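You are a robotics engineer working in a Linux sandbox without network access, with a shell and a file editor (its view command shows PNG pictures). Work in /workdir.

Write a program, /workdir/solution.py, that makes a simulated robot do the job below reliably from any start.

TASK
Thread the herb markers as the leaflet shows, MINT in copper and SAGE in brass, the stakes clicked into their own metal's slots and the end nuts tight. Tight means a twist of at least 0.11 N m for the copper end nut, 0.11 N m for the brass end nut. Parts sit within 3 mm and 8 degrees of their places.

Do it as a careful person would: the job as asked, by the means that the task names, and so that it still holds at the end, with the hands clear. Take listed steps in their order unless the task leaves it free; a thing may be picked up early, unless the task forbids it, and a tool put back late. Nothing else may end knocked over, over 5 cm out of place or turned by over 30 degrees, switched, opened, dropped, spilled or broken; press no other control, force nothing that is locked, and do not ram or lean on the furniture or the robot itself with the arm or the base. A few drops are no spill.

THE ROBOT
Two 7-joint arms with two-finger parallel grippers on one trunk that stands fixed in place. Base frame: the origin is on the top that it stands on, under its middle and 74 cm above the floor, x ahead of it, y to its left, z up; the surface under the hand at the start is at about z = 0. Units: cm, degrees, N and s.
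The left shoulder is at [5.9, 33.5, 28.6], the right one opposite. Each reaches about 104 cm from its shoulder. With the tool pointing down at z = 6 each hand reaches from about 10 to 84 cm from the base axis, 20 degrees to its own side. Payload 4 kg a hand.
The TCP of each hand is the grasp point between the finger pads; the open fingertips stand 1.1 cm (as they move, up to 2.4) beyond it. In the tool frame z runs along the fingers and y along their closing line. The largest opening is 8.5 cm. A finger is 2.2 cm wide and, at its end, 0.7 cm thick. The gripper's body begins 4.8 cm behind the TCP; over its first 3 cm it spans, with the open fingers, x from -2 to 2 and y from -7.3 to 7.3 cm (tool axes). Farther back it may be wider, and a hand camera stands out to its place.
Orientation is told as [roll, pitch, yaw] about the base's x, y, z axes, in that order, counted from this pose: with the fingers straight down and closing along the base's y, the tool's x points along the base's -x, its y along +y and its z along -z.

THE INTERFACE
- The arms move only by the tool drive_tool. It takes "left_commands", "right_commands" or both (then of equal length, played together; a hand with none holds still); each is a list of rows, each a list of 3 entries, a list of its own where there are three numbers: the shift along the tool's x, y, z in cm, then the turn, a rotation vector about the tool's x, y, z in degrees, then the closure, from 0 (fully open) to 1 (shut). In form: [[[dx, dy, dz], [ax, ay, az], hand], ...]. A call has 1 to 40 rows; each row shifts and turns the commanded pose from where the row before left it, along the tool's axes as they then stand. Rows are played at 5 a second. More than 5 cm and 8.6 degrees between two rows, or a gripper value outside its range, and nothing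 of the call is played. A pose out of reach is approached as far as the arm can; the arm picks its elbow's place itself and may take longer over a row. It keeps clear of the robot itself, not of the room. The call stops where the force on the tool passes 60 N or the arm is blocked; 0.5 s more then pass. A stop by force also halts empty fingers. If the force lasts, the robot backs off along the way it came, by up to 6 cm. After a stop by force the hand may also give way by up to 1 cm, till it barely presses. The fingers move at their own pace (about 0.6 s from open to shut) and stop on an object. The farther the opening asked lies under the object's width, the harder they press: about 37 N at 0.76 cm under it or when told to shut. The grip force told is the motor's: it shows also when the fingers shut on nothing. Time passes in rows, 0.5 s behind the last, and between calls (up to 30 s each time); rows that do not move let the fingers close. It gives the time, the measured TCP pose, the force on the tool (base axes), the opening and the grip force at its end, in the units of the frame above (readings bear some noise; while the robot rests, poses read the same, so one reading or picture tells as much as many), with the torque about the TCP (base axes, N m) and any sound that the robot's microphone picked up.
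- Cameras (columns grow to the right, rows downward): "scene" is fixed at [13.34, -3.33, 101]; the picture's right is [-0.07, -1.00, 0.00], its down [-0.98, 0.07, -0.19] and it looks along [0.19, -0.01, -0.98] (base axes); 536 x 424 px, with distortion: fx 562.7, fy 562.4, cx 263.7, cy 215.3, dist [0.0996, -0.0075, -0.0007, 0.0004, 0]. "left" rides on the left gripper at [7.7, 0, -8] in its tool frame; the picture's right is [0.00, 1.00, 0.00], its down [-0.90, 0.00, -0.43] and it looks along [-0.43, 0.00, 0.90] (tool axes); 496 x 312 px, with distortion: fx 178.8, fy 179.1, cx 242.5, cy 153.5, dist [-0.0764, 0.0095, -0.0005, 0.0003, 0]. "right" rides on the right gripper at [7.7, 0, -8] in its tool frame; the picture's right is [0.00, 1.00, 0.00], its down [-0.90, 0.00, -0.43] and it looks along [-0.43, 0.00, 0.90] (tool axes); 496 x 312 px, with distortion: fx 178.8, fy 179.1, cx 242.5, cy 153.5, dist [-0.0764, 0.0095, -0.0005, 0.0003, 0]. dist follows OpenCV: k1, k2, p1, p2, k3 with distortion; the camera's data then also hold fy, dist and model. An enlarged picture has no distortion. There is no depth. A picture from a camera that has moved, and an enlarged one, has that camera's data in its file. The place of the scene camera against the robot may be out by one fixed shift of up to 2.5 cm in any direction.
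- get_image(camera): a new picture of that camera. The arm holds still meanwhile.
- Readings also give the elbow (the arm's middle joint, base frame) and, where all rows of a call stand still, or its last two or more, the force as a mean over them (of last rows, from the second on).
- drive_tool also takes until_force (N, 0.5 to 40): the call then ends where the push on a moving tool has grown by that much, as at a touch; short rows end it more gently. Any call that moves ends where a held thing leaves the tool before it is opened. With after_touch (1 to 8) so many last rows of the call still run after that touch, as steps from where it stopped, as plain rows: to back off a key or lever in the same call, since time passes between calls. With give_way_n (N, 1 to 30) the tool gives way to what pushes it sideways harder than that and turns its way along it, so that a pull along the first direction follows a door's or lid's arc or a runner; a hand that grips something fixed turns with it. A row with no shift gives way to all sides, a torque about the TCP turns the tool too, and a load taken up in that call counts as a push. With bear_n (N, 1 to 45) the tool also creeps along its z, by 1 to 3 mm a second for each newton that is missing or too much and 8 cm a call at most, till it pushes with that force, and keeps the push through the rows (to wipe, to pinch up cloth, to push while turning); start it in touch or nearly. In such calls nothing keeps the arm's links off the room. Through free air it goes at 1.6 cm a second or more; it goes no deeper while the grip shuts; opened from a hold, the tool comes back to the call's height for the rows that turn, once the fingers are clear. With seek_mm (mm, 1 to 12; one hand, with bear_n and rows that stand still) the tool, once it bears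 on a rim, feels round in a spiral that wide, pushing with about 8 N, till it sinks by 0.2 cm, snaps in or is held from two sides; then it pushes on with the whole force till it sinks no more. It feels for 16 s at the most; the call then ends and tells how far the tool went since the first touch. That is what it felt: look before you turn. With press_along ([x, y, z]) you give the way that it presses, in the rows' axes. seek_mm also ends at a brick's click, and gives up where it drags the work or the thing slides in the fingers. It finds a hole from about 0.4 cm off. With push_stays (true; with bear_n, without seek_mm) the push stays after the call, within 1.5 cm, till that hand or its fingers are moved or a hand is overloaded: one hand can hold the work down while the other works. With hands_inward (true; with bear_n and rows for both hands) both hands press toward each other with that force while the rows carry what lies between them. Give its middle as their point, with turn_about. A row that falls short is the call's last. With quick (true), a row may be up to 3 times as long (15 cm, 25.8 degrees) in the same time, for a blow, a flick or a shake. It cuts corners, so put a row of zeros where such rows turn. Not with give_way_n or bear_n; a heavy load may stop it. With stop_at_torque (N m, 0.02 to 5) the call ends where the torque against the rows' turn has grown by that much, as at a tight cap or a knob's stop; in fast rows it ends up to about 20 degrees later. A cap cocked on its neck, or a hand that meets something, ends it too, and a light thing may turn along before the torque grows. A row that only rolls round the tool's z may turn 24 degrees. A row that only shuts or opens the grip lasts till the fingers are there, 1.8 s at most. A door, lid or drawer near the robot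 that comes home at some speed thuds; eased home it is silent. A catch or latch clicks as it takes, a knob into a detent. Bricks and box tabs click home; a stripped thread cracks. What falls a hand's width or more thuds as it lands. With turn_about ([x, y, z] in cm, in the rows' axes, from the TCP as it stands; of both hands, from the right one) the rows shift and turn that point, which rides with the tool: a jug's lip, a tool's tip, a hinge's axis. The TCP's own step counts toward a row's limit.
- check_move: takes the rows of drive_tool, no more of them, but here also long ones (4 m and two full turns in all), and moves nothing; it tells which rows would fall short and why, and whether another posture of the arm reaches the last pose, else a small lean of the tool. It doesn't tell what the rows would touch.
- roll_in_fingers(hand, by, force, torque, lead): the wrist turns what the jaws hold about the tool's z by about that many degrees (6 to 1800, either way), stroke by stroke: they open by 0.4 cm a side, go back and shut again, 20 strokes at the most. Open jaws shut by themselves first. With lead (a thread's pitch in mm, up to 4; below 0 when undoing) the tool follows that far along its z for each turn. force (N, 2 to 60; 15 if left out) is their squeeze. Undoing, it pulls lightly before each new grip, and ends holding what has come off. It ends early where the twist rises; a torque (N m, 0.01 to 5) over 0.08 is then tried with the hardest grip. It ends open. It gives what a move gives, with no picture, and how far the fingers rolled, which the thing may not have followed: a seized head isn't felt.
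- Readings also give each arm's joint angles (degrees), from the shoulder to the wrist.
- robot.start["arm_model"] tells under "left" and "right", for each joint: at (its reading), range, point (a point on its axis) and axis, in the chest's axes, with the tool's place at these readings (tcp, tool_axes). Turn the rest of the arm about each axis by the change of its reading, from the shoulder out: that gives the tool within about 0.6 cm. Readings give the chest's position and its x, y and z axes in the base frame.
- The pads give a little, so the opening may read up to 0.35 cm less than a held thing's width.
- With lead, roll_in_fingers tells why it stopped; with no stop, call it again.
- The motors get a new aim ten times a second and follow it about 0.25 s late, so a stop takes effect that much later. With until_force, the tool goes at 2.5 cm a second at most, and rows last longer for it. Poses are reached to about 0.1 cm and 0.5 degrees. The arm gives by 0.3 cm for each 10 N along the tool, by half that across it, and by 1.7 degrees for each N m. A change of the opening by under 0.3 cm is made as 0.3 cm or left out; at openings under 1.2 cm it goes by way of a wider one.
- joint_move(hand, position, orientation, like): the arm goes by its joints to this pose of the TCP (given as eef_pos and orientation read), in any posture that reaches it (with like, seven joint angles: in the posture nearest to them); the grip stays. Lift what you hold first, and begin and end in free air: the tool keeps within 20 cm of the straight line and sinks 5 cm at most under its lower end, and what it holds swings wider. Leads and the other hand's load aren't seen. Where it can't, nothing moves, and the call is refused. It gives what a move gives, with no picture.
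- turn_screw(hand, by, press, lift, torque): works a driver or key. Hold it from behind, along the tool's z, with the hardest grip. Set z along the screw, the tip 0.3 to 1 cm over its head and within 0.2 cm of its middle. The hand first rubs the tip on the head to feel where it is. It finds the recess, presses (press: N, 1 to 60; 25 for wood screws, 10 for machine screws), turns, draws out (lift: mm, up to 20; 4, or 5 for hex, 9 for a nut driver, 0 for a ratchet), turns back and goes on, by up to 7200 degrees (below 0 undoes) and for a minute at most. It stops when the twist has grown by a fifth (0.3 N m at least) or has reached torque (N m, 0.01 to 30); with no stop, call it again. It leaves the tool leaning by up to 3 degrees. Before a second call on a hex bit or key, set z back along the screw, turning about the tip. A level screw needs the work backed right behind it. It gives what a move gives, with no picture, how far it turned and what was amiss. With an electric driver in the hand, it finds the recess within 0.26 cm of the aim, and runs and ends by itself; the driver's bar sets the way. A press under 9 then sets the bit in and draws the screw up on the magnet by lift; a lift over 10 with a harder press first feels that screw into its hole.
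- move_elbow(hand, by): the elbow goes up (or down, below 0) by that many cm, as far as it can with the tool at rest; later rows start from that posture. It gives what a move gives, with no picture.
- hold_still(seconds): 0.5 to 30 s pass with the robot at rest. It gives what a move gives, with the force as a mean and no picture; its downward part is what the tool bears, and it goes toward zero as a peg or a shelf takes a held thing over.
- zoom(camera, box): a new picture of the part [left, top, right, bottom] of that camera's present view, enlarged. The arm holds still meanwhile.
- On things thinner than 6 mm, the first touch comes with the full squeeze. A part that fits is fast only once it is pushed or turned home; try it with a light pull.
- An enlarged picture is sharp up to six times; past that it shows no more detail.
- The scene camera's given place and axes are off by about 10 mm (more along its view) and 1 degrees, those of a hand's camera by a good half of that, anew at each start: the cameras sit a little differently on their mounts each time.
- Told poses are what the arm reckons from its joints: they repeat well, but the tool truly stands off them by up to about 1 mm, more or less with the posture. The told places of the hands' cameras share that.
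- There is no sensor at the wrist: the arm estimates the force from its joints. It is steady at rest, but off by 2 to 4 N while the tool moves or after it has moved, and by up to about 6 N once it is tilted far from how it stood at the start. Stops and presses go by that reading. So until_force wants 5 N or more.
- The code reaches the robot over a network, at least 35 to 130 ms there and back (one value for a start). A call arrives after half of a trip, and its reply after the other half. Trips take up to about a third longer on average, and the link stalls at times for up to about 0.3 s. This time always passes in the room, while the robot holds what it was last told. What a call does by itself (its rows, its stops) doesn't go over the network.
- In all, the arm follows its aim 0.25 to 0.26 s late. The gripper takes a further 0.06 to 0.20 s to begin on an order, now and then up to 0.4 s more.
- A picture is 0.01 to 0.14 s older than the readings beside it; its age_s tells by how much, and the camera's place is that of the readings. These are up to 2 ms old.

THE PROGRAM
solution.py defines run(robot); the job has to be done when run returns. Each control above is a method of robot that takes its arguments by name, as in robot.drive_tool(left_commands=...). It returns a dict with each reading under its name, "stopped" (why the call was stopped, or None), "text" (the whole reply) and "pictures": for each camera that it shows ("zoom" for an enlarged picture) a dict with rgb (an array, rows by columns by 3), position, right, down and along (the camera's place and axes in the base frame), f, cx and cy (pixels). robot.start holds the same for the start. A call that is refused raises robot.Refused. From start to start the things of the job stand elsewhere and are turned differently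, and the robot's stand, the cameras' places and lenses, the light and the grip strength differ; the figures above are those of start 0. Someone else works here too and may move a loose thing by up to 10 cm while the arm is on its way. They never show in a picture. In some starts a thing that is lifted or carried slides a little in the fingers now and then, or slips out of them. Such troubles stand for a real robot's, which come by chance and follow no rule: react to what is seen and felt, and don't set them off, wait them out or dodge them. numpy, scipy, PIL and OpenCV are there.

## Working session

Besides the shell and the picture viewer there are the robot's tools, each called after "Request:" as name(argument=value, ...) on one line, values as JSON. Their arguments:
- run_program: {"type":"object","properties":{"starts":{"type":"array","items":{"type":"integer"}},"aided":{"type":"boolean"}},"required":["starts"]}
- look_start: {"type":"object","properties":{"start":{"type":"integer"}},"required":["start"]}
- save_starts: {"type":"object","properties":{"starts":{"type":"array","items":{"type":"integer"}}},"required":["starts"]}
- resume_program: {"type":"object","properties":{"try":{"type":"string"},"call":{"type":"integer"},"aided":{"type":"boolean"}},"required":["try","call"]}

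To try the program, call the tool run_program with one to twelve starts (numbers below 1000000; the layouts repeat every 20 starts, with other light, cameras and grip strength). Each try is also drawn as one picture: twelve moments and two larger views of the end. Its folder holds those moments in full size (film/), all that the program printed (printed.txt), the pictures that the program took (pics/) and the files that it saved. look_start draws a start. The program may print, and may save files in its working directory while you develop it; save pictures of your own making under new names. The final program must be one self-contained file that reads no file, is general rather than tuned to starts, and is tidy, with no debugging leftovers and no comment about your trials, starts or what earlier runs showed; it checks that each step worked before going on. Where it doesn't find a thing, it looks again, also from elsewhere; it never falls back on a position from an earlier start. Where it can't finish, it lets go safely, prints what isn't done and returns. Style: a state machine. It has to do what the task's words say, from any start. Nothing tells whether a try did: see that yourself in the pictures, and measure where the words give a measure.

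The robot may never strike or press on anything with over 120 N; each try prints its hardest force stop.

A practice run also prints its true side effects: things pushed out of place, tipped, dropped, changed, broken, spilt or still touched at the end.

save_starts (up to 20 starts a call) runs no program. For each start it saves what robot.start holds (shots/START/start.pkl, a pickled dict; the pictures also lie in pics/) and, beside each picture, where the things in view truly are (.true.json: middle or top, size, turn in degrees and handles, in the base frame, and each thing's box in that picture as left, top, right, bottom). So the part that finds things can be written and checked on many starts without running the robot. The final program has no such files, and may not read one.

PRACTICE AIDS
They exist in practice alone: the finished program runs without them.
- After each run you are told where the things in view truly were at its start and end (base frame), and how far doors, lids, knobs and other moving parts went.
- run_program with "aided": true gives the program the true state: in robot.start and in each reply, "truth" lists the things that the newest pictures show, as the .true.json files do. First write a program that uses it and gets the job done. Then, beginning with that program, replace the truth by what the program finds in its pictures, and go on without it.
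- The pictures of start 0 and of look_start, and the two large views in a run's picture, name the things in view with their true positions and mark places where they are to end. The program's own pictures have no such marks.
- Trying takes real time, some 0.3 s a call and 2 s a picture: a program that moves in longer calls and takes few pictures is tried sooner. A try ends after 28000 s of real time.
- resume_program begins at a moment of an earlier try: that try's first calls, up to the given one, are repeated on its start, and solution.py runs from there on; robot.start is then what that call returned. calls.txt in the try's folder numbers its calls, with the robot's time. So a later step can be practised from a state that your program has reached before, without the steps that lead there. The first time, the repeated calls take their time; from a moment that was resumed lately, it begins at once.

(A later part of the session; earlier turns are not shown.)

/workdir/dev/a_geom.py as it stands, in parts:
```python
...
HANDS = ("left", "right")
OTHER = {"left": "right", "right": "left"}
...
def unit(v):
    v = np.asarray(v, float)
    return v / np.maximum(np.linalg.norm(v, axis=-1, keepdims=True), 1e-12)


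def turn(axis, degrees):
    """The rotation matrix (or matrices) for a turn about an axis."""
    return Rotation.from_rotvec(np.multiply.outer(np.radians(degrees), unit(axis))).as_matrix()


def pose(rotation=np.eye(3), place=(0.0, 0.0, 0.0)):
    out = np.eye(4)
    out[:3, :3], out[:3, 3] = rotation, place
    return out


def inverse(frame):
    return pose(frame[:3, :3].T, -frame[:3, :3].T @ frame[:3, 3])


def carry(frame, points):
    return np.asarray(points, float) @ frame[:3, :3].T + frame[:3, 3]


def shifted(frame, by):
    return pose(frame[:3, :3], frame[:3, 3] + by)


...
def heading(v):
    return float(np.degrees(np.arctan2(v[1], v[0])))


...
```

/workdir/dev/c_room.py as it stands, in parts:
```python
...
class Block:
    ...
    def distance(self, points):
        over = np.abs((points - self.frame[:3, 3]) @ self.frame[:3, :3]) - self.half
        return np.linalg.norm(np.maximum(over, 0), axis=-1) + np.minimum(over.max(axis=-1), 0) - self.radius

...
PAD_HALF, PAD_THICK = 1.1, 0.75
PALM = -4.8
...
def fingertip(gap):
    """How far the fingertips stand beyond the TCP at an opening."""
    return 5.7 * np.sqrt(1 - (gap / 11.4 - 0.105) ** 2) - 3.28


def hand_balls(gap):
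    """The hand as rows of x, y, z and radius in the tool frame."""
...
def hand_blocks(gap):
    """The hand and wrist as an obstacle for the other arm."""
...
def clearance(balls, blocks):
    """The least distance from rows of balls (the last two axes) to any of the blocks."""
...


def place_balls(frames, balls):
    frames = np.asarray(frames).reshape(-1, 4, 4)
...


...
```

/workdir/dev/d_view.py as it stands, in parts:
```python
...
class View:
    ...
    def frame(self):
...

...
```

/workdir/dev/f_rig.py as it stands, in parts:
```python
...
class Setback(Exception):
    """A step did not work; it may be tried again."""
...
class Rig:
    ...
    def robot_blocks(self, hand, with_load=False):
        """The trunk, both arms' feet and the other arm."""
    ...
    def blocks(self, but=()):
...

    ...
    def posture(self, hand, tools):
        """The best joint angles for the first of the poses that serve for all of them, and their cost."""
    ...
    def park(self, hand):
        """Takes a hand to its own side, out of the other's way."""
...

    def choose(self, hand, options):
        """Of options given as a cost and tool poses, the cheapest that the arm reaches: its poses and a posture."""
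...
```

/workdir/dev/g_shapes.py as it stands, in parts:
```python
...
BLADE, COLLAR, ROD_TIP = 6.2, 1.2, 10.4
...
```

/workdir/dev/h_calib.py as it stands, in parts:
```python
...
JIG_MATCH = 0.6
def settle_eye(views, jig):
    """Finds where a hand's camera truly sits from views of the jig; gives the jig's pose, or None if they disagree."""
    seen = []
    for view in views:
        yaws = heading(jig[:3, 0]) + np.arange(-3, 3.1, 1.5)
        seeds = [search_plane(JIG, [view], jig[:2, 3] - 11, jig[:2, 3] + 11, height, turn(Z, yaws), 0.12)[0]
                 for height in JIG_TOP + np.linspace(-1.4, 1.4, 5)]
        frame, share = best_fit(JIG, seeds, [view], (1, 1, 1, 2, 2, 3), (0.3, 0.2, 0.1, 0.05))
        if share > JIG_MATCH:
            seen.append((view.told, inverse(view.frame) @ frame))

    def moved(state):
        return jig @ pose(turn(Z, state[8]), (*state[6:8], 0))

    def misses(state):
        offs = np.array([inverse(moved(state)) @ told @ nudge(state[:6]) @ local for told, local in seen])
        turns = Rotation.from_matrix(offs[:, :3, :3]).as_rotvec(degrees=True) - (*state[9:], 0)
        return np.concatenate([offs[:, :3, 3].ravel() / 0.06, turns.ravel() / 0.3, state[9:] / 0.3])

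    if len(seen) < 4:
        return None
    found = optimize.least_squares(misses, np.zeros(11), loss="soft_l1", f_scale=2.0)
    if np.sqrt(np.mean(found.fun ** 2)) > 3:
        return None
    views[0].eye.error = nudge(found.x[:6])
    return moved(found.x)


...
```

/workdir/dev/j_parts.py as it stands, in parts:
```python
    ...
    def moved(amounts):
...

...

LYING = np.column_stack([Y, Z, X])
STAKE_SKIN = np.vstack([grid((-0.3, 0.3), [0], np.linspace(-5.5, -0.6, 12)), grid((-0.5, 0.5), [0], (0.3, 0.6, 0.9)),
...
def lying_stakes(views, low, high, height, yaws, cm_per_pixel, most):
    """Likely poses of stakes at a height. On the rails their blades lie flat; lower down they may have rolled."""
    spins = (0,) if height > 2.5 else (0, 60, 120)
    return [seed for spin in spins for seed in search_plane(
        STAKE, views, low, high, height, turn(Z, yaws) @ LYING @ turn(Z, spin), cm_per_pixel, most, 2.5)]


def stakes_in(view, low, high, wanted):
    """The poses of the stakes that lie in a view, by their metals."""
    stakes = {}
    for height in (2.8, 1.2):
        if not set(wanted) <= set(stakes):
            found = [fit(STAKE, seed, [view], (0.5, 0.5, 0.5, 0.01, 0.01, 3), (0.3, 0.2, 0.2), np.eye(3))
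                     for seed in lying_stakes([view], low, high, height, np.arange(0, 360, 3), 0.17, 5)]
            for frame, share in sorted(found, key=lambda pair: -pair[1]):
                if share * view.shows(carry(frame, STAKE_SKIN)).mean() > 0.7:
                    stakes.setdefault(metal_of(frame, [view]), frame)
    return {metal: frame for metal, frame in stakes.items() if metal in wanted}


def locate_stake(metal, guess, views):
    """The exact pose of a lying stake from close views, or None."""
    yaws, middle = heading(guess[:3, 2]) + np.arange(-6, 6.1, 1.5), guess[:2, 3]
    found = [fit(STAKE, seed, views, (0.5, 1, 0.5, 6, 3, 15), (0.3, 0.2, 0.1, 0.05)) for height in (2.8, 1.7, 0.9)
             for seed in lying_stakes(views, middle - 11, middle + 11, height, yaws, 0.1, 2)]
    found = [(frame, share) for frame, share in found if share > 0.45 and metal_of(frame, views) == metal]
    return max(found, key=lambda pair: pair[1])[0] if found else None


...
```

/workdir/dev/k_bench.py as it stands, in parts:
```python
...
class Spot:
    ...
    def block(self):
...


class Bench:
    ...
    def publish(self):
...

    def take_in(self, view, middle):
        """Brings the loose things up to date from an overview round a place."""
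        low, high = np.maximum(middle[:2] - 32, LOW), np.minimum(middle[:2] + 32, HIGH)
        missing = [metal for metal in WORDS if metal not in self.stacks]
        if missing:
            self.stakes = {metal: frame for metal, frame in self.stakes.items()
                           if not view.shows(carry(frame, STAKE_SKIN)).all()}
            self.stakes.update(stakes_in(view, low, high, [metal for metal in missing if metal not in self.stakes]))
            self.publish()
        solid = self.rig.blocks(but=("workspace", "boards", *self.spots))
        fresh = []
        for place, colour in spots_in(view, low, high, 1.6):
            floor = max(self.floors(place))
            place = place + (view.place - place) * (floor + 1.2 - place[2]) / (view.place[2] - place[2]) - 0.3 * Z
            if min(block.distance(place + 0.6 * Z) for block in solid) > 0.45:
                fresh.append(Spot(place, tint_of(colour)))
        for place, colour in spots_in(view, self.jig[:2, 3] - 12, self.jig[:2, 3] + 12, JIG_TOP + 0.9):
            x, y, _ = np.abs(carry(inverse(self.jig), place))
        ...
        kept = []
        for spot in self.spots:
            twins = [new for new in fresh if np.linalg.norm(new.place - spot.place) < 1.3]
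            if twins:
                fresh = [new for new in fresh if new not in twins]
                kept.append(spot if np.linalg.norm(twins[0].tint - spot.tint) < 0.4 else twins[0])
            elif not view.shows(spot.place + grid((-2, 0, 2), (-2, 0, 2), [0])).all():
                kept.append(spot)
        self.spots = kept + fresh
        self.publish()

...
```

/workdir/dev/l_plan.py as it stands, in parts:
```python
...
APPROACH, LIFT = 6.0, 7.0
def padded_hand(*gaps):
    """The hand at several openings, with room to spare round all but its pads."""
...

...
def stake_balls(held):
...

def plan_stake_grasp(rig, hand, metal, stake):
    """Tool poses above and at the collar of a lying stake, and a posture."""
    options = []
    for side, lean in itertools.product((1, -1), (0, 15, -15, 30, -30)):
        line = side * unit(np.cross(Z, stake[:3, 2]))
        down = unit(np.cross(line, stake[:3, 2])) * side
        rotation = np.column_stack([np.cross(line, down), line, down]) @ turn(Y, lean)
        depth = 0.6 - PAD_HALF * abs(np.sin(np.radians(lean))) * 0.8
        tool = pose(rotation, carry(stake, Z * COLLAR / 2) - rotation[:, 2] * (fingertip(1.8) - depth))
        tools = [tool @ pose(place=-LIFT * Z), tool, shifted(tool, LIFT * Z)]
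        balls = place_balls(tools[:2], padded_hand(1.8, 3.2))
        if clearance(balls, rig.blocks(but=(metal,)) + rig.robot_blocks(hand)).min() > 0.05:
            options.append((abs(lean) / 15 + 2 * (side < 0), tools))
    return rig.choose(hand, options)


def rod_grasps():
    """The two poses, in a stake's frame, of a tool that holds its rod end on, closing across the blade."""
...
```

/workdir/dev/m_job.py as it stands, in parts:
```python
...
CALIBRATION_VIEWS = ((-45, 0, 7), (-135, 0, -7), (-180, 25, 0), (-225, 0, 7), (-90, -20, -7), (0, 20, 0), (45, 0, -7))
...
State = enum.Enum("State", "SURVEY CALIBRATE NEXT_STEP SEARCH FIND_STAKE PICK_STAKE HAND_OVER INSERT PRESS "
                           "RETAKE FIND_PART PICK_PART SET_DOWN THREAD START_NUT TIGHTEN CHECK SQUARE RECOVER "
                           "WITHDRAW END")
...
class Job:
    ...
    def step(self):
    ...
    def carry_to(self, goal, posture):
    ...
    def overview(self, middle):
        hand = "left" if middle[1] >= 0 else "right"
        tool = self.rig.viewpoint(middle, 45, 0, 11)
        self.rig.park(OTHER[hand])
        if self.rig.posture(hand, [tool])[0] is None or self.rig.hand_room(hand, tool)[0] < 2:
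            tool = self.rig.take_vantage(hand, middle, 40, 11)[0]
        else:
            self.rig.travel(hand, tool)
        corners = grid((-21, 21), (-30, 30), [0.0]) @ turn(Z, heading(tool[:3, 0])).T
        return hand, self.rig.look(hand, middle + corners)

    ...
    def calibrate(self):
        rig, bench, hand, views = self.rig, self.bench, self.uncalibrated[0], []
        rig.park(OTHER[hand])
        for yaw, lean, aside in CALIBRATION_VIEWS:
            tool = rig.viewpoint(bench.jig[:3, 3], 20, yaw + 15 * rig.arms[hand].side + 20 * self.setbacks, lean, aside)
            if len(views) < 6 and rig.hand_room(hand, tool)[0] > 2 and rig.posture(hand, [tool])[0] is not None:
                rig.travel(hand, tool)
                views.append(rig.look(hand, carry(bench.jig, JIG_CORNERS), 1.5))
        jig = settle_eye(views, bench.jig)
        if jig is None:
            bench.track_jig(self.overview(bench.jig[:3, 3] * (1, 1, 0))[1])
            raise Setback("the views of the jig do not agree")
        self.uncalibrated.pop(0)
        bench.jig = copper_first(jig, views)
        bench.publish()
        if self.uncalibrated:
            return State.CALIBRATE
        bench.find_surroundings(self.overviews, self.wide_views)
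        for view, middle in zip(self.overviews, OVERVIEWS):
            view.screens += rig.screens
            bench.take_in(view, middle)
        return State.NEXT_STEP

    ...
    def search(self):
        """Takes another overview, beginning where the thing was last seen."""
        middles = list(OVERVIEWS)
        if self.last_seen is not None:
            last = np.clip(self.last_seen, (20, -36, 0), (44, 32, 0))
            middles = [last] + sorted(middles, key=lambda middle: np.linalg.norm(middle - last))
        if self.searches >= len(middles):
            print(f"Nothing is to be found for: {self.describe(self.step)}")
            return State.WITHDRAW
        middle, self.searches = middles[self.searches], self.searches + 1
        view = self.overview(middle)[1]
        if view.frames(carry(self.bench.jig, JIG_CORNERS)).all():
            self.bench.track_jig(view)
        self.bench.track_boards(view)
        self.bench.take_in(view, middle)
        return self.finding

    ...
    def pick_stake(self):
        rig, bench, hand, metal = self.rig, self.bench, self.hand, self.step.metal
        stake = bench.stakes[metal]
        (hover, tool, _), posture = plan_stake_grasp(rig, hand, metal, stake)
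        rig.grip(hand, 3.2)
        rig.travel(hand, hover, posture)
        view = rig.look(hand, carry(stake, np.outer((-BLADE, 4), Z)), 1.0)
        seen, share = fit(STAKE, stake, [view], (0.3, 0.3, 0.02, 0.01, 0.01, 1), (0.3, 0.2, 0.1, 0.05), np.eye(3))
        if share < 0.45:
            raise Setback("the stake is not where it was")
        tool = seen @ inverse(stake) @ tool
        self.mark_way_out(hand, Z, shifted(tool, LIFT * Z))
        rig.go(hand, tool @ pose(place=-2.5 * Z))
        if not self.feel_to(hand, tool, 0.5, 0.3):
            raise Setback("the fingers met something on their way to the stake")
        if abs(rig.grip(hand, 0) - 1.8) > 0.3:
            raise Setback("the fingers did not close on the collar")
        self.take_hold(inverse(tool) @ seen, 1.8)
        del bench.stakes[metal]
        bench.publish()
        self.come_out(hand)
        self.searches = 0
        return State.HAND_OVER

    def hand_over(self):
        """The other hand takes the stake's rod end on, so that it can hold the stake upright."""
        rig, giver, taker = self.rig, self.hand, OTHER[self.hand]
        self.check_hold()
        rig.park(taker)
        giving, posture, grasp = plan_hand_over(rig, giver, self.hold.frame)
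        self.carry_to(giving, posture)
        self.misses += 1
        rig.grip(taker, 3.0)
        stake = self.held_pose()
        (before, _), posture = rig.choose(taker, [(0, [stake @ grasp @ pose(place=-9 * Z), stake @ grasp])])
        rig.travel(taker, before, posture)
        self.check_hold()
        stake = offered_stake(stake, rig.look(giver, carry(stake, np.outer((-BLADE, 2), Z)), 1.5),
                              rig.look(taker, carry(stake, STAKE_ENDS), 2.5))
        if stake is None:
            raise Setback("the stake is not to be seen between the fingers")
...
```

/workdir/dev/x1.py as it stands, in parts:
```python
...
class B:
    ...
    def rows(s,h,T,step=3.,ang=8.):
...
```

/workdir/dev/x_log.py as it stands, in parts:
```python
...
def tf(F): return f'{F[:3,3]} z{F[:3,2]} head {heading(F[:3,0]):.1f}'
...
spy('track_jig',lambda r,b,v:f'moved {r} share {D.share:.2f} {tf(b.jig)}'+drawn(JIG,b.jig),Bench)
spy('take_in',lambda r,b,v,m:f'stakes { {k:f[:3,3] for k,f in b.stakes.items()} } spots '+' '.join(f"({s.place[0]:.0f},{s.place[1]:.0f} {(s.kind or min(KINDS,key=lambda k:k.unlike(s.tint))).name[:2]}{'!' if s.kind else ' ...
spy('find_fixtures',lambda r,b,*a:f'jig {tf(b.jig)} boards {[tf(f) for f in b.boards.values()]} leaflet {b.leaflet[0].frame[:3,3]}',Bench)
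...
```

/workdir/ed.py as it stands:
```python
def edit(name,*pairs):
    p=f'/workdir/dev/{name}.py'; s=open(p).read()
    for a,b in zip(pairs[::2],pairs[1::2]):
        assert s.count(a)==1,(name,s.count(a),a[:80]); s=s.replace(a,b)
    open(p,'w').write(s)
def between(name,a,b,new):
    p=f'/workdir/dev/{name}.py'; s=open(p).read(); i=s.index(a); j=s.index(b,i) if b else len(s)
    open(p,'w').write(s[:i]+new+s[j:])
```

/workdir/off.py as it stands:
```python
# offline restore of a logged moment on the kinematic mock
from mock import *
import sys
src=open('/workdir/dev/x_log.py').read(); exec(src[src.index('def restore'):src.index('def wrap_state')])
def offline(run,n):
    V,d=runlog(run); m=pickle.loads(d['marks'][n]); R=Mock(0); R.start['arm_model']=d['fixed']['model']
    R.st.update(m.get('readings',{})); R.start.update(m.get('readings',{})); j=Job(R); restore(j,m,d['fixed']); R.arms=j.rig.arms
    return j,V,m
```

```bash
cd /workdir && cat > e3.py <<'E'
from ed import *
edit('h_calib','if share > JIG_MATCH:','if share > 0.72:','** 2)) > 3:','** 2)) > 1.6:')
edit('m_job','''        rig.park(OTHER[hand])
        for yaw, lean, aside in CALIBRATION_VIEWS:''','''        rig.park(OTHER[hand])
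        rig.screens = bench.leaflet
        for yaw, lean, aside in CALIBRATION_VIEWS:''')
E
python3 e3.py; sed -i 's/V,d=runlog(run); m=/V,d=runlog(run,only); m=/; s/def offline(run,n):/def offline(run,n,only=()):/' off.py; cat > t43.py <<'E'
from off import *
import time
for run,n in (('020_start1',92),('020_start2',94),('020_start9',92)):
    j,V,m=offline(run,n); rig=j.rig; giver=j.hand; held=j.hold.frame; taker,side=OTHER[giver],rig.arms[giver].side
    print(run,tf(j.bench.jig),j.bench.back_wall[0].frame[0,3]-j.bench.back_wall[0].half[0],tf(held))
    giving_hand = [block.moved(inverse(held)) for block in hand_blocks(3.5)]; spins = np.array([0, 180]) - heading(held[1, :3]); rows=[]; t=time.time()
    for x, y, z, yaw, tilt, spin, g in itertools.product((24,30, 36), (0,10,20,28), (22, 27,32), (0, 25, -25,50,-50), (35, 50), spins, (0,1)):
        grasp=rod_grasps()[g]
        stake = pose(turn(Z, yaw) @ turn(X, side * tilt) @ turn(Z, spin), (x, side * y, z))
        giving, taking = stake @ inverse(held), [stake @ grasp @ pose(place=-9 * Z), stake @ grasp]
        if giving[2,2]>0 or clearance(place_balls(grasp, hand_balls(2.5)), giving_hand).min()<.3: continue
        room = min(clearance(place_balls(giving, np.vstack([hand_balls(3.5), stake_balls(held)])), rig.blocks()).min(), clearance(place_balls(taking, hand_balls(2.5)), rig.blocks()).min())
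        a=rig.posture(giver, [giving, giving @ pose(place=-APPROACH * Z)])[1] if room>2.5 else np.inf
        b=rig.posture(taker, taking)[1] if a<99 else np.inf
        rows.append((a+b,x,y,z,yaw,tilt,round(spin),g,round(room,1),a,b))
    R=np.array(sorted(rows)); print(len(R),time.time()-t,'room ok',(R[:,8]>2.5).sum(),'giver',(R[:,9]<99).sum(),'both',(R[:,0]<99).sum()); print(R[:6])
E
python3 t43.py
```

```text
020_start1 [27.68 -6.24  7.4 ] z[0. 0. 1.] head -97.4 61.0 [ 0.52 -0.    2.55] z[-0.87 -0.   -0.5 ] head 87.6Traceback (most recent call last):
  File "/workdir/t43.py", line 16, in <module>
    R=np.array(sorted(rows)); print(len(R),time.time()-t,'room ok',(R[:,8]>2.5).sum(),'giver',(R[:,9]<99).sum(),'both',(R[:,0]<99).sum()); print(R[:6])
                                                                    ~^^^^^
IndexError: too many indices for array: array is 1-dimensional, but 2 were indexed
```

```bash
cd /workdir && cat > e4.py <<'E'
from ed import *
between('l_plan','def plan_stake_grasp',None,'''def rod_grasps(held):
    """The poses, in a held stake's frame, from which the other hand can take its rod end on, closing across the blade."""
    holder = [block.moved(inverse(held)) for block in hand_blocks(3.5)]
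    grasps = [pose(np.column_stack([-side * X, side * Y, -Z]), Z * (ROD_TIP + PALM + 0.6)) for side in (1, -1)]
    return [grasp for grasp in grasps if clearance(place_balls(grasp, hand_balls(2.5)), holder).min() > 0.3]


def plan_stake_grasp(rig, hand, metal, stake):
    """Tool poses above and at the collar of a lying stake, and a posture."""
    options = []
    for side, lean in itertools.product((1, -1), (0, 10, -10, 18, -18, 30, -30)):
        line = side * unit(np.cross(Z, stake[:3, 2]))
        down = unit(np.cross(line, stake[:3, 2])) * side
        rotation = np.column_stack([np.cross(line, down), line, down]) @ turn(Y, lean)
        depth = 0.6 - PAD_HALF * abs(np.sin(np.radians(lean))) * 0.8
        tool = pose(rotation, carry(stake, Z * COLLAR / 2) - rotation[:, 2] * (fingertip(1.8) - depth))
        tools = [tool @ pose(place=-LIFT * Z), tool, shifted(tool, LIFT * Z)]
        room = clearance(place_balls(tools[:2], padded_hand(1.8, 3.2)), rig.blocks(but=(metal,)) + rig.robot_blocks(hand))
        if room.min() > 0.05 and all(rod_grasps(shifted(inverse(tool) @ stake, x * X)) for x in (-0.3, 0.3)):
            options.append((abs(lean) / 15 + 2 * (side < 0), tools))
    return rig.choose(hand, options)


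def plan_hand_over(rig, giver, held):
    """The giver's pose and posture for offering a stake's rod, and the taker's grasp in the stake's frame."""
    taker, side, best = OTHER[giver], rig.arms[giver].side, (np.inf, None)
    spins = np.array([0, 180]) - heading(held[1, :3])
    for z, x, y, yaw, tilt, spin, grasp in itertools.product(
            (23, 28, 33), (27, 33, 39), (6, 14, 22), (0, 25, -25), (35, 50), spins, rod_grasps(held)):
        stake = pose(turn(Z, yaw) @ turn(X, side * tilt) @ turn(Z, spin), (x, side * y, z))
        giving, taking = stake @ inverse(held), [stake @ grasp @ pose(place=-9 * Z), stake @ grasp]
        if giving[2, 2] > 0 or best[0] < 1 + z / 50:
            continue
        room = min(clearance(place_balls(giving, np.vstack([hand_balls(3.5), stake_balls(held)])), rig.blocks()).min(),
                   clearance(place_balls(taking, hand_balls(2.5)), rig.blocks()).min())
        if room > 2.5:
            posture, strain = rig.posture(giver, [giving, giving @ pose(place=-APPROACH * Z)])
            if strain + z / 50 < best[0]:
                cost = strain + rig.posture(taker, taking)[1] + z / 50
                best = min(best, (cost, (giving, posture, grasp)), key=lambda pair: pair[0])
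    if best[1] is None:
        raise Setback("there is no place to hand the stake over")
    return best[1]
''')
edit('m_job','''        rig, bench, hand, metal = self.rig, self.bench, self.hand, self.step.metal
        stake = bench.stakes[metal]
        (hover, tool, _), posture = plan_stake_grasp(rig, hand, metal, stake)
''','''        rig, bench, metal = self.rig, self.bench, self.step.metal
        stake = bench.stakes[metal]
        try:
            (hover, tool, _), posture = plan_stake_grasp(rig, self.hand, metal, stake)
        except Setback:
            rig.park(self.hand)
            self.hand = OTHER[self.hand]
            (hover, tool, _), posture = plan_stake_grasp(rig, self.hand, metal, stake)
        hand = self.hand
''','''        rig.park(taker)
        giving, posture, grasp = plan_hand_over(rig, giver, self.hold.frame)
        self.carry_to(giving, posture)
        self.misses += 1
''','''        rig.park(taker)
        self.misses += 1
        giving, posture, grasp = plan_hand_over(rig, giver, self.hold.frame)
        self.carry_to(giving, posture)
''')
E
python3 e4.py; cat > t43.py <<'E'
from off import *
import time
for s in (0,1,2,3,5,6,7,9):
  run=f'020_start{s}'
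  for n in [int(l.split()[3][1:]) for l in open(f'runs/{run}/trace.txt') if l.startswith('== PICK_STAKE')]:
    j,V,m=offline(run,n); rig=j.rig; metal=j.step.metal; stake=j.bench.stakes[metal]
    for hand in (j.hand,OTHER[j.hand]):
        if hand!=j.hand: rig.park(j.hand)
        try: (hov,tool,_),p=plan_stake_grasp(rig,hand,metal,stake)
        except Setback: print(s,metal,hand,'no'); continue
        t=time.time(); g,p,gr=plan_hand_over(rig,hand,inverse(tool)@stake); print(s,metal,hand,stake[:2,3],'tool z',tool[:3,2],'x',tool[:3,0],'give',g[:3,3],g[:3,2],round(time.time()-t,1)); break
E
python3 t43.py; sed -n '/NEXT_STEP after #7[0-9]/,/PICK_STAKE/p' runs/020_start3/trace.txt | grep -v "joint_move\|drive_tool" | cut -c1-150 | head -30
```

```text
0 copper right [ 35.95 -23.51] tool z [-0.01 -0.   -1.  ] x [-1.   -0.    0.01] give [ 27.48 -15.03  24.53] [-0.35  0.74 -0.57] 0.2
0 brass right [ 36.01 -29.07] tool z [-0.02 -0.   -1.  ] x [-1.   -0.01  0.02] give [27.   -6.71 24.77] [ 0.    0.64 -0.77] 0.1
1 copper right [ 25.88 -23.53] tool z [-0.18  0.   -0.98] x [-0.98  0.    0.18] give [ 27.   -15.05  24.88] [ 0.    0.71 -0.71] 0.2
1 brass right no
1 brass left no
2 copper right [ 20.95 -23.5 ] tool z [-0.31 -0.   -0.95] x [-0.95 -0.    0.31] give [ 27.   -14.91  25.16] [ 0.   0.6 -0.8] 0.2
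2 brass right [ 20.88 -29.03] tool z [-0.31 -0.   -0.95] x [-0.95 -0.    0.31] give [27.   -6.91 25.16] [ 0.   0.6 -0.8] 0.1
3 copper right [ 30.91 -18.51] tool z [-0.01  0.   -1.  ] x [-1.    0.01  0.01] give [ 27.48 -15.03  24.53] [-0.35  0.74 -0.57] 0.2
3 brass right [ 30.89 -23.97] tool z [ 0. -0. -1.] x [-1.  0. -0.] give [27.   -6.71 24.77] [-0.    0.64 -0.77] 0.1
5 copper right [ 26.03 -18.54] tool z [-0.18  0.   -0.98] x [-0.98  0.01  0.18] give [ 27.44 -14.95  24.88] [-0.3   0.64 -0.71] 0.2
5 brass right [ 26.   -24.05] tool z [-0.18  0.   -0.98] x [-0.98  0.01  0.18] give [26.78 -6.47 25.09] [ 0.21  0.45 -0.87] 0.1
6 copper right [ 30.87 -23.47] tool z [ 0.01  0.   -1.  ] x [-1.   -0.   -0.01] give [ 27.48 -15.03  24.53] [-0.35  0.74 -0.57] 0.2
6 brass right [ 30.86 -29.08] tool z [-0.18  0.   -0.98] x [-0.98  0.    0.18] give [27.   -7.05 24.88] [ 0.    0.71 -0.71] 0.0
7 copper right [ 36.54 -19.44] tool z [-0.  0. -1.] x [-1.  0.  0.] give [ 27.48 -15.03  24.53] [-0.35  0.74 -0.57] 0.2
7 brass right [ 36.53 -24.93] tool z [ 0.01 -0.   -1.  ] x [-1.    0.   -0.01] give [27.   -6.71 24.77] [-0.    0.64 -0.77] 0.1
9 copper right [ 25.95 -23.53] tool z [-0.19  0.   -0.98] x [-0.98  0.    0.19] give [ 27.   -15.05  24.88] [ 0.    0.71 -0.71] 0.2
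9 brass right no
9 brass left no
```

```bash
cd /workdir && cat > t44.py <<'E'
from off import *
for s in (1,9):
    run=f'020_start{s}'; n=[int(l.split()[3][1:]) for l in open(f'runs/{run}/trace.txt') if l.startswith('== PICK_STAKE')][1]
    j,V,m=offline(run,n); rig=j.rig; metal=j.step.metal; stake=j.bench.stakes[metal]; print(s,tf(stake),rig.arms['right'].shoulder)
    for hand in HANDS[::-1]:
      if hand=='left': rig.park('right')
      for side, lean in itertools.product((1,), (0, 10, -10, 18, -18, 30, -30)):
        line = side * unit(np.cross(Z, stake[:3, 2]))
        down = unit(np.cross(line, stake[:3, 2])) * side
        rotation = np.column_stack([np.cross(line, down), line, down]) @ turn(Y, lean)
        depth = 0.6 - PAD_HALF * abs(np.sin(np.radians(lean))) * 0.8
        tool = pose(rotation, carry(stake, Z * COLLAR / 2) - rotation[:, 2] * (fingertip(1.8) - depth))
        tools = [tool @ pose(place=-LIFT * Z), tool, shifted(tool, LIFT * Z)]
        B=place_balls(tools[:2], padded_hand(1.8, 3.2))
        rooms={(k if isinstance(k,str) else str(k.place)):clearance(B,b).min() for k,b in [*rig.things.items(),('robot',rig.robot_blocks(hand))] if k!=metal}; k=min(rooms,key=rooms.get)
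        print(' ',hand,lean,k,round(rooms[k],2),[len(rod_grasps(shifted(inverse(tool) @ stake, x * X))) for x in (-.3,.3)],rig.posture(hand,tools)[1])
E
python3 t44.py;  sed -n '/FIND_STAKE after #.*brass/,/PICK_STAKE.*brass/p' runs/020_start3/trace.txt | grep -v "joint_move\|drive_tool" | cut -c1-150 | head -24
```

```text
1 [ 25.89 -29.01   2.85] z[1.   0.   0.01] head 90.1 [  5.99 -33.    28.59]
  right 0 [ 25.16 -27.15   1.7 ] -0.72 [2, 2] inf
  right 10 [ 25.16 -27.15   1.7 ] -0.41 [2, 2] 0.9881358486931822
  right -10 [ 25.16 -27.15   1.7 ] -0.7 [2, 2] inf
  right 18 [ 25.16 -27.15   1.7 ] -0.14 [2, 2] 0.6741180145542781
  right -18 robot -1.62 [2, 2] inf
  right 30 [ 25.16 -27.15   1.7 ] 0.17 [0, 0] 0.7235755693089179
  right -30 robot -5.66 [2, 2] inf
  left 0 [ 25.16 -27.15   1.7 ] -0.72 [2, 2] 0.42793739220157184
  left 10 [ 25.16 -27.15   1.7 ] -0.41 [2, 2] 1.0090358211685886
  left -10 [ 25.16 -27.15   1.7 ] -0.7 [2, 2] 0.9743476953402255
  left 18 [ 25.16 -27.15   1.7 ] -0.14 [2, 2] inf
  left -18 robot -1.62 [2, 2] inf
  left 30 [ 25.16 -27.15   1.7 ] 0.17 [0, 0] inf
  left -30 robot -5.66 [2, 2] inf
9 [ 25.86 -28.97   2.77] z[1.   0.   0.01] head 90.2 [  5.99 -32.98  28.6 ]
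  right 0 [ 24.56 -27.74   1.7 ] -0.36 [2, 2] inf
  right 10 [ 24.56 -27.74   1.7 ] -0.2 [2, 2] 1.035247560572874
  right -10 [ 24.56 -27.74   1.7 ] -0.3 [2, 2] inf
  right 18 [ 24.56 -27.74   1.7 ] 0.02 [2, 2] 0.6705596214647471
  right -18 robot -1.71 [2, 2] inf
  right 30 [ 24.56 -27.74   1.7 ] 0.4 [2, 0] 0.7217347038551545
  right -30 robot -5.74 [2, 2] inf
  left 0 [ 24.56 -27.74   1.7 ] -0.36 [2, 2] 0.42839177747950297
  left 10 [ 24.56 -27.74   1.7 ] -0.2 [2, 2] 0.9894156057682584
  left -10 [ 24.56 -27.74   1.7 ] -0.3 [2, 2] 0.9940849353027178
  left 18 [ 24.56 -27.74   1.7 ] 0.02 [2, 2] inf
  left -18 robot -1.71 [2, 2] inf
  left 30 [ 24.56 -27.74   1.7 ] 0.4 [2, 0] inf
  left -30 robot -5.74 [2, 2] inf
== FIND_STAKE after #81 t=216 : brass stake in its slot
  #83 zoom left
  #85 zoom left
    locate_stake: None
  cpu 3.4
== SEARCH after #85 t=224 : brass stake in its slot
  #87 zoom left
    take_in: stakes {} spots (42,46 co) (39,26 T ) (39,48 co) (38,52 N ) (38,50 N ) (38,16 R ) (37,21 O ) (35,37 gl) (35,8 co) (34,30 I ) (33,21 S ) (
  cpu 6.7
== FIND_STAKE after #87 t=231 : brass stake in its slot
== SEARCH after #87 t=231 : brass stake in its slot
  #89 zoom left
    take_in: stakes {} spots (42,46 co) (39,26 T ) (39,48 co) (38,52 N ) (38,16 R ) (37,21 O ) (35,37 gl) (35,8 co) (34,30 I ) (33,21 S ) (32,9 R ) (3
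  cpu 5.8
== FIND_STAKE after #89 t=239 : brass stake in its slot
== SEARCH after #89 t=239 : brass stake in its slot
  #92 zoom left
    take_in: stakes {} spots (42,46 co) (39,26 T ) (39,48 co) (38,52 N ) (38,16 R ) (37,21 O ) (35,37 gl) (35,8 co) (34,30 I ) (33,21 S ) (32,9 R ) (3
  cpu 8.7
== FIND_STAKE after #92 t=250 : brass stake in its slot
== SEARCH after #92 t=250 : brass stake in its slot
  #94 zoom left
    take_in: stakes {} spots (42,46 co) (39,26 T ) (39,48 co) (38,52 N ) (38,16 R ) (37,21 O ) (35,37 gl) (35,8 co) (34,30 I ) (33,21 S ) (32,9 R ) (3
  cpu 6.4
```

```bash
cd /workdir && cat > e5.py <<'E'
from ed import *
edit('j_parts','''def stakes_in(view, low, high, wanted):''','''def stakes_in(view, low, high, wanted, heights):''','''    for height in (2.8, 1.2):
        if not''','''    for height in heights:
        if not''')
edit('k_bench','''    def take_in(self, view, middle):''','''    def take_in(self, view, middle, stake_heights):''',
'''            self.stakes.update(stakes_in(view, low, high, [metal for metal in missing if metal not in self.stakes]))
            self.publish()
''','''            self.stakes.update(stakes_in(view, low, high, missing, stake_heights))
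            self.publish()
''','''        self.spots = kept + fresh
''','''        lying = [block for metal in self.stakes for block in self.rig.things[metal]]
        self.spots = [spot for spot in kept + fresh if all(block.distance(spot.place + Z) > 1.5 for block in lying)]
''')
edit('m_job','''            bench.take_in(view, middle)
        return State.NEXT_STEP''','''            bench.take_in(view, middle, [ON_RAILS])
        return State.NEXT_STEP''','''self.bench.take_in(view, middle)''','''self.bench.take_in(view, middle, [ON_RAILS, 1.2])''')
edit('j_parts','''LYING = np.column_stack([Y, Z, X])''','''LYING, ON_RAILS = np.column_stack([Y, Z, X]), 2.8''','if height > 2.5 else','if height == ON_RAILS else','for height in (2.8, 1.7, 0.9)','for height in (ON_RAILS, 1.7, 0.9)')
edit('x_log',"lambda r,b,v,m:f'stakes","lambda r,b,v,m,h:f'stakes")
E
python3 e5.py; grep "recognise\|plan_grasp\|SET_DOWN\|follow" runs/020_start0/trace.txt | grep -i "blue\|E bead\|plan_grasp" | tail -22 | cut -c1-190;  grep -B3 "recognise" runs/020_start6/trace.txt | grep -A0 -B2 "green letter" | grep -v drive | cut -c1-190 | head -20
```

```text
    recognise: [49.58 11.39  0.9 ] floors [0.0] -> None [truth blue letter bead err [ 2.68  4.59 -0.  ] yaw 118.0]
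    recognise: [46.1   7.15  1.7 ] floors [0.0, 0.8] -> None [truth blue letter bead err [-0.8   0.35  0.8 ] yaw 118.0]
    recognise: [46.1   7.15  1.7 ] floors [0.0, 0.8] -> E bead [46.69  6.64  0.18] z[0.11 0.08 0.99] head 24.5 level False [truth blue letter bead err [-0.21 -0.16 -0.72] yaw 118.0]
    plan_grasp: left None
    plan_grasp: right None
    recognise: [46.67  6.84  1.7 ] floors [0.0, 0.8] -> E bead [47.    6.84 -0.03] z[0. 0. 1.] head 32.3 level True [truth blue letter bead err [ 0.1   0.04 -0.93] yaw 118.0]
    plan_grasp: left cost 0.8 tool z[ 0.  0. -1.] y[-0.84 -0.53  0.  ] opening 3.4 held [-0.4   0.    2.21] z[ 0.  0. -1.]
    follow: share 0.53 moved [ 0.09 -0.2  -0.  ] -6.2 [truth blue letter bead err [ 0.19 -0.16 -0.  ] yaw 118.0]
== SET_DOWN after #512 t=1289 : E bead on the brass stake
    recognise: [48.02  5.92  1.81] floors [0.0] -> None [truth blue letter bead err [ 0.02 -0.38  0.91] yaw 90.0]
    recognise: [48.02  5.92  1.81] floors [0.0] -> None [truth blue letter bead err [ 0.02 -0.38  0.91] yaw 90.0]
    recognise: [48.02  5.92  1.81] floors [0.0] -> None [truth blue letter bead err [ 0.02 -0.38  0.91] yaw 90.0]
    recognise: [48.02  5.92  1.81] floors [0.0] -> None [truth blue letter bead err [ 0.02 -0.38  0.91] yaw 90.0]
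    recognise: [46.85  5.95  0.9 ] floors [0.0] -> None [truth blue letter bead err [-1.15 -0.35 -0.  ] yaw 90.0]
    recognise: [46.85  5.95  0.9 ] floors [0.0] -> None [truth blue letter bead err [-1.15 -0.35 -0.  ] yaw 90.0]
    recognise: [48.02  5.92  1.81] floors [0.0] -> None [truth blue letter bead err [ 0.02 -0.38  0.91] yaw 90.0]
    recognise: [47.35  6.7   0.9 ] floors [0.0] -> None [truth blue letter bead err [-0.65  0.4  -0.  ] yaw 90.0]
    recognise: [47.35  6.7   0.9 ] floors [0.0] -> None [truth blue letter bead err [-0.65  0.4  -0.  ] yaw 90.0]
    recognise: [47.35  6.7   0.9 ] floors [0.0] -> None [truth blue letter bead err [-0.65  0.4  -0.  ] yaw 90.0]
    recognise: [47.35  6.7   0.9 ] floors [0.0] -> None [truth blue letter bead err [-0.65  0.4  -0.  ] yaw 90.0]
    recognise: [47.35  6.7   0.9 ] floors [0.0] -> None [truth blue letter bead err [-0.65  0.4  -0.  ] yaw 90.0]
    recognise: [47.35  6.7   0.9 ] floors [0.0] -> None [truth blue letter bead err [-0.65  0.4  -0.  ] yaw 90.0]
  #278 zoom left
    recognise: [34.67 29.33  1.7 ] floors [0.0, 0.8] -> None [truth green letter bead err [ 0.07 -1.67  0.8 ] yaw -56.0]
--
  #387 zoom left
    recognise: [34.67 29.33  1.7 ] floors [0.0, 0.8] -> None [truth green letter bead err [ 0.07 -1.67  0.8 ] yaw -56.0]
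--
  #416 zoom left
    recognise: [34.43 30.93  1.7 ] floors [0.0, 0.8] -> G bead [34.54 31.01  0.83] z[0. 0. 1.] head 33.9 level True [truth green letter bead err [-0.06  0.01 -0.07] yaw -56.0]
--
  #423 zoom left
    recognise: [34.54 31.01  0.9 ] floors [0.0, 0.8] -> G bead [34.53 30.99  0.85] z[0. 0. 1.] head 34.3 level True [truth green letter bead err [-0.07 -0.01 -0.05] yaw -56.0]
--
  #430 zoom left
    recognise: [34.53 30.99  0.9 ] floors [0.0, 0.8] -> G bead [34.55 31.03  0.78] z[0. 0. 1.] head 33.6 level True [truth green letter bead err [-0.05  0.03 -0.12] yaw -56.0]
--
  #437 zoom left
    recognise: [34.55 31.03  0.9 ] floors [0.0, 0.8] -> G bead [34.56 31.02  0.79] z[0. 0. 1.] head 33.2 level True [truth green letter bead err [-0.04  0.02 -0.11] yaw -56.0]
--
  #444 zoom left
    recognise: [34.56 31.02  0.9 ] floors [0.0, 0.8] -> G bead [34.57 31.    0.79] z[0. 0. 1.] head 33.2 level True [truth green letter bead err [-0.03  0.   -0.11] yaw -56.0]
```

```bash
cd /workdir && grep -B4 "recognise" runs/020_start0/trace.txt | grep -B4 "blue" | grep "zoom\|recog" | cut -c1-70 | awk '/zoom/{printf "%s ",$1} /recog/{print $0}' | head -14; sed -n '/FIND_PART after #50[0-4]/,/FIND_PART after #518/p' runs/020_start0/trace.txt | cut -c1-200 | grep -v take_in | head -24;  python3 show.py runs/020_start0 4 0.68 3 11 494 496 502 504 511 524 2>&1; cp v/m.png v/m1.png; python3 show.py runs/020_start6 4 0.68 3 11 414 416; python3 -c "
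import cv2,numpy as np
a,b=cv2.imread('v/m1.png'),cv2.imread('v/m.png'); cv2.imwrite('v/m.png',np.vstack([a,b]))"
```

```text
#238 #240     recognise: [46.1   7.15  1.7 ] floors [0.0, 0.8] -> None [truth bl
#244 #246     recognise: [46.1   7.15  1.7 ] floors [0.0, 0.8] -> None [truth bl
#248 #250     recognise: [46.1   7.15  1.7 ] floors [0.0, 0.8] -> None [truth bl
#275 #277     recognise: [46.1   7.15  1.7 ] floors [0.0, 0.8] -> None [truth bl
#313 #315     recognise: [49.58 11.39  0.9 ] floors [0.0] -> None [truth blue le
#374 #376     recognise: [46.1   7.15  1.7 ] floors [0.0, 0.8] -> None [truth bl
#494 #496     recognise: [46.1   7.15  1.7 ] floors [0.0, 0.8] -> E bead [46.69 
#501 #503     recognise: [46.67  6.84  1.7 ] floors [0.0, 0.8] -> E bead [47.   
#520 #522     recognise: [48.02  5.92  1.81] floors [0.0] -> None [truth blue le
#526 #528     recognise: [48.02  5.92  1.81] floors [0.0] -> None [truth blue le
#530 #532     recognise: [48.02  5.92  1.81] floors [0.0] -> None [truth blue le
#534 #536     recognise: [48.02  5.92  1.81] floors [0.0] -> None [truth blue le
#542 #544     recognise: [46.85  5.95  0.9 ] floors [0.0] -> None [truth blue le
#546 #548     recognise: [46.85  5.95  0.9 ] floors [0.0] -> None [truth blue le
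== FIND_PART after #503 t=1273 : E bead on the brass stake
== PICK_PART after #503 t=1273 : E bead on the brass stake
    plan_grasp: left cost 0.8 tool z[ 0.  0. -1.] y[-0.84 -0.53  0.  ] opening 3.4 held [-0.4   0.    2.21] z[ 0.  0. -1.]
  #504 t=1276 drive_tool left  -> [50.23 -0.16 14.29] z[ 0.  0. -1.] yaw 0 gap 3.39 F[-0.8  1.9  1.9] 
  #505 t=1280 joint_move left  -> [48.75  3.01 21.96] z[ 0.  0. -1.] yaw 60 gap 3.39 F[0.3 3.3 0.6] 
  #506 t=1284 joint_move left  -> [47.25  6.49  9.1 ] z[ 0.  0. -1.] yaw 122 gap 3.39 F[-0.2  2.7  1.2] 
  #507 zoom left
    follow: share 0.53 moved [ 0.09 -0.2  -0.  ] -6.2 [truth blue letter bead err [ 0.19 -0.16 -0.  ] yaw 118.0]
  #508 t=1285 drive_tool left  -> [47.21  6.27  5.42] z[-0.  0. -1.] yaw 116 gap 3.39 F[0.1 0.4 2.2] 
  #509 t=1286 drive_tool left {'until_force': 6.0} -> [47.34  6.26  3.16] z[-0.  0. -1.] yaw 116 gap 3.39 F[0.6 1.4 2.4] 
  #510 t=1288 drive_tool left  -> [47.34  6.27  3.17] z[-0.   -0.01 -1.  ] yaw 116 gap 1.78 F[1.2 1.9 2.7] 
  #511 zoom left
    in_fingers: agree 0.59 held [ 0.08 -0.    1.9 ] z[ 0.33 -0.   -0.95] change [ 0.48 -0.   -0.31] 19.0 [truth blue letter bead err [ 0.37 -0.71  0.37] yaw 115.0]
  #512 t=1289 drive_tool left  -> [47.28  6.29 10.22] z[-0.   -0.01 -1.  ] yaw 116 gap 1.78 F[0.  1.5 0.1] 
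== SET_DOWN after #512 t=1289 : E bead on the brass stake
  #513 t=1292 joint_move left  -> [48.    6.6   9.79] z[-0.   -0.26 -0.97] yaw 90 gap 1.78 F[0.1 1.3 1.7] 
  #514 zoom left
    in_fingers: agree 0.54 held [ 0.14 -0.01  1.9 ] z[ 0.33 -0.   -0.95] change [ 0.06 -0.01  0.  ] 0.0 [truth blue letter bead err [ 0.01 -0.72  0.69] yaw 90.0]
  #515 t=1293 drive_tool left  -> [47.95  6.64  4.78] z[ 0.   -0.26 -0.97] yaw 90 gap 1.78 F[-0.4  2.1  1.7] 
  #516 t=1294 drive_tool left {'until_force': 6.0} -> [48.    6.54  3.61] z[ 0.   -0.26 -0.97] yaw 90 gap 1.78 F[-0.8  1.4  1.2] stopped in row 5 (left hand): the force on the tool changed by as much 
  #517 t=1295 drive_tool left  -> [48.    6.54  3.6 ] z[-0.   -0.26 -0.97] yaw 90 gap 3.25 F[-0.6  1.4  0.9] 
  #518 t=1297 drive_tool left  -> [48.06  6.6   9.88] z[ 0.   -0.26 -0.97] yaw 90 gap 3.25 F[-1.4  3.1 -0.3] 
== FIND_PART after #518 t=1297 : E bead on the brass stake
```

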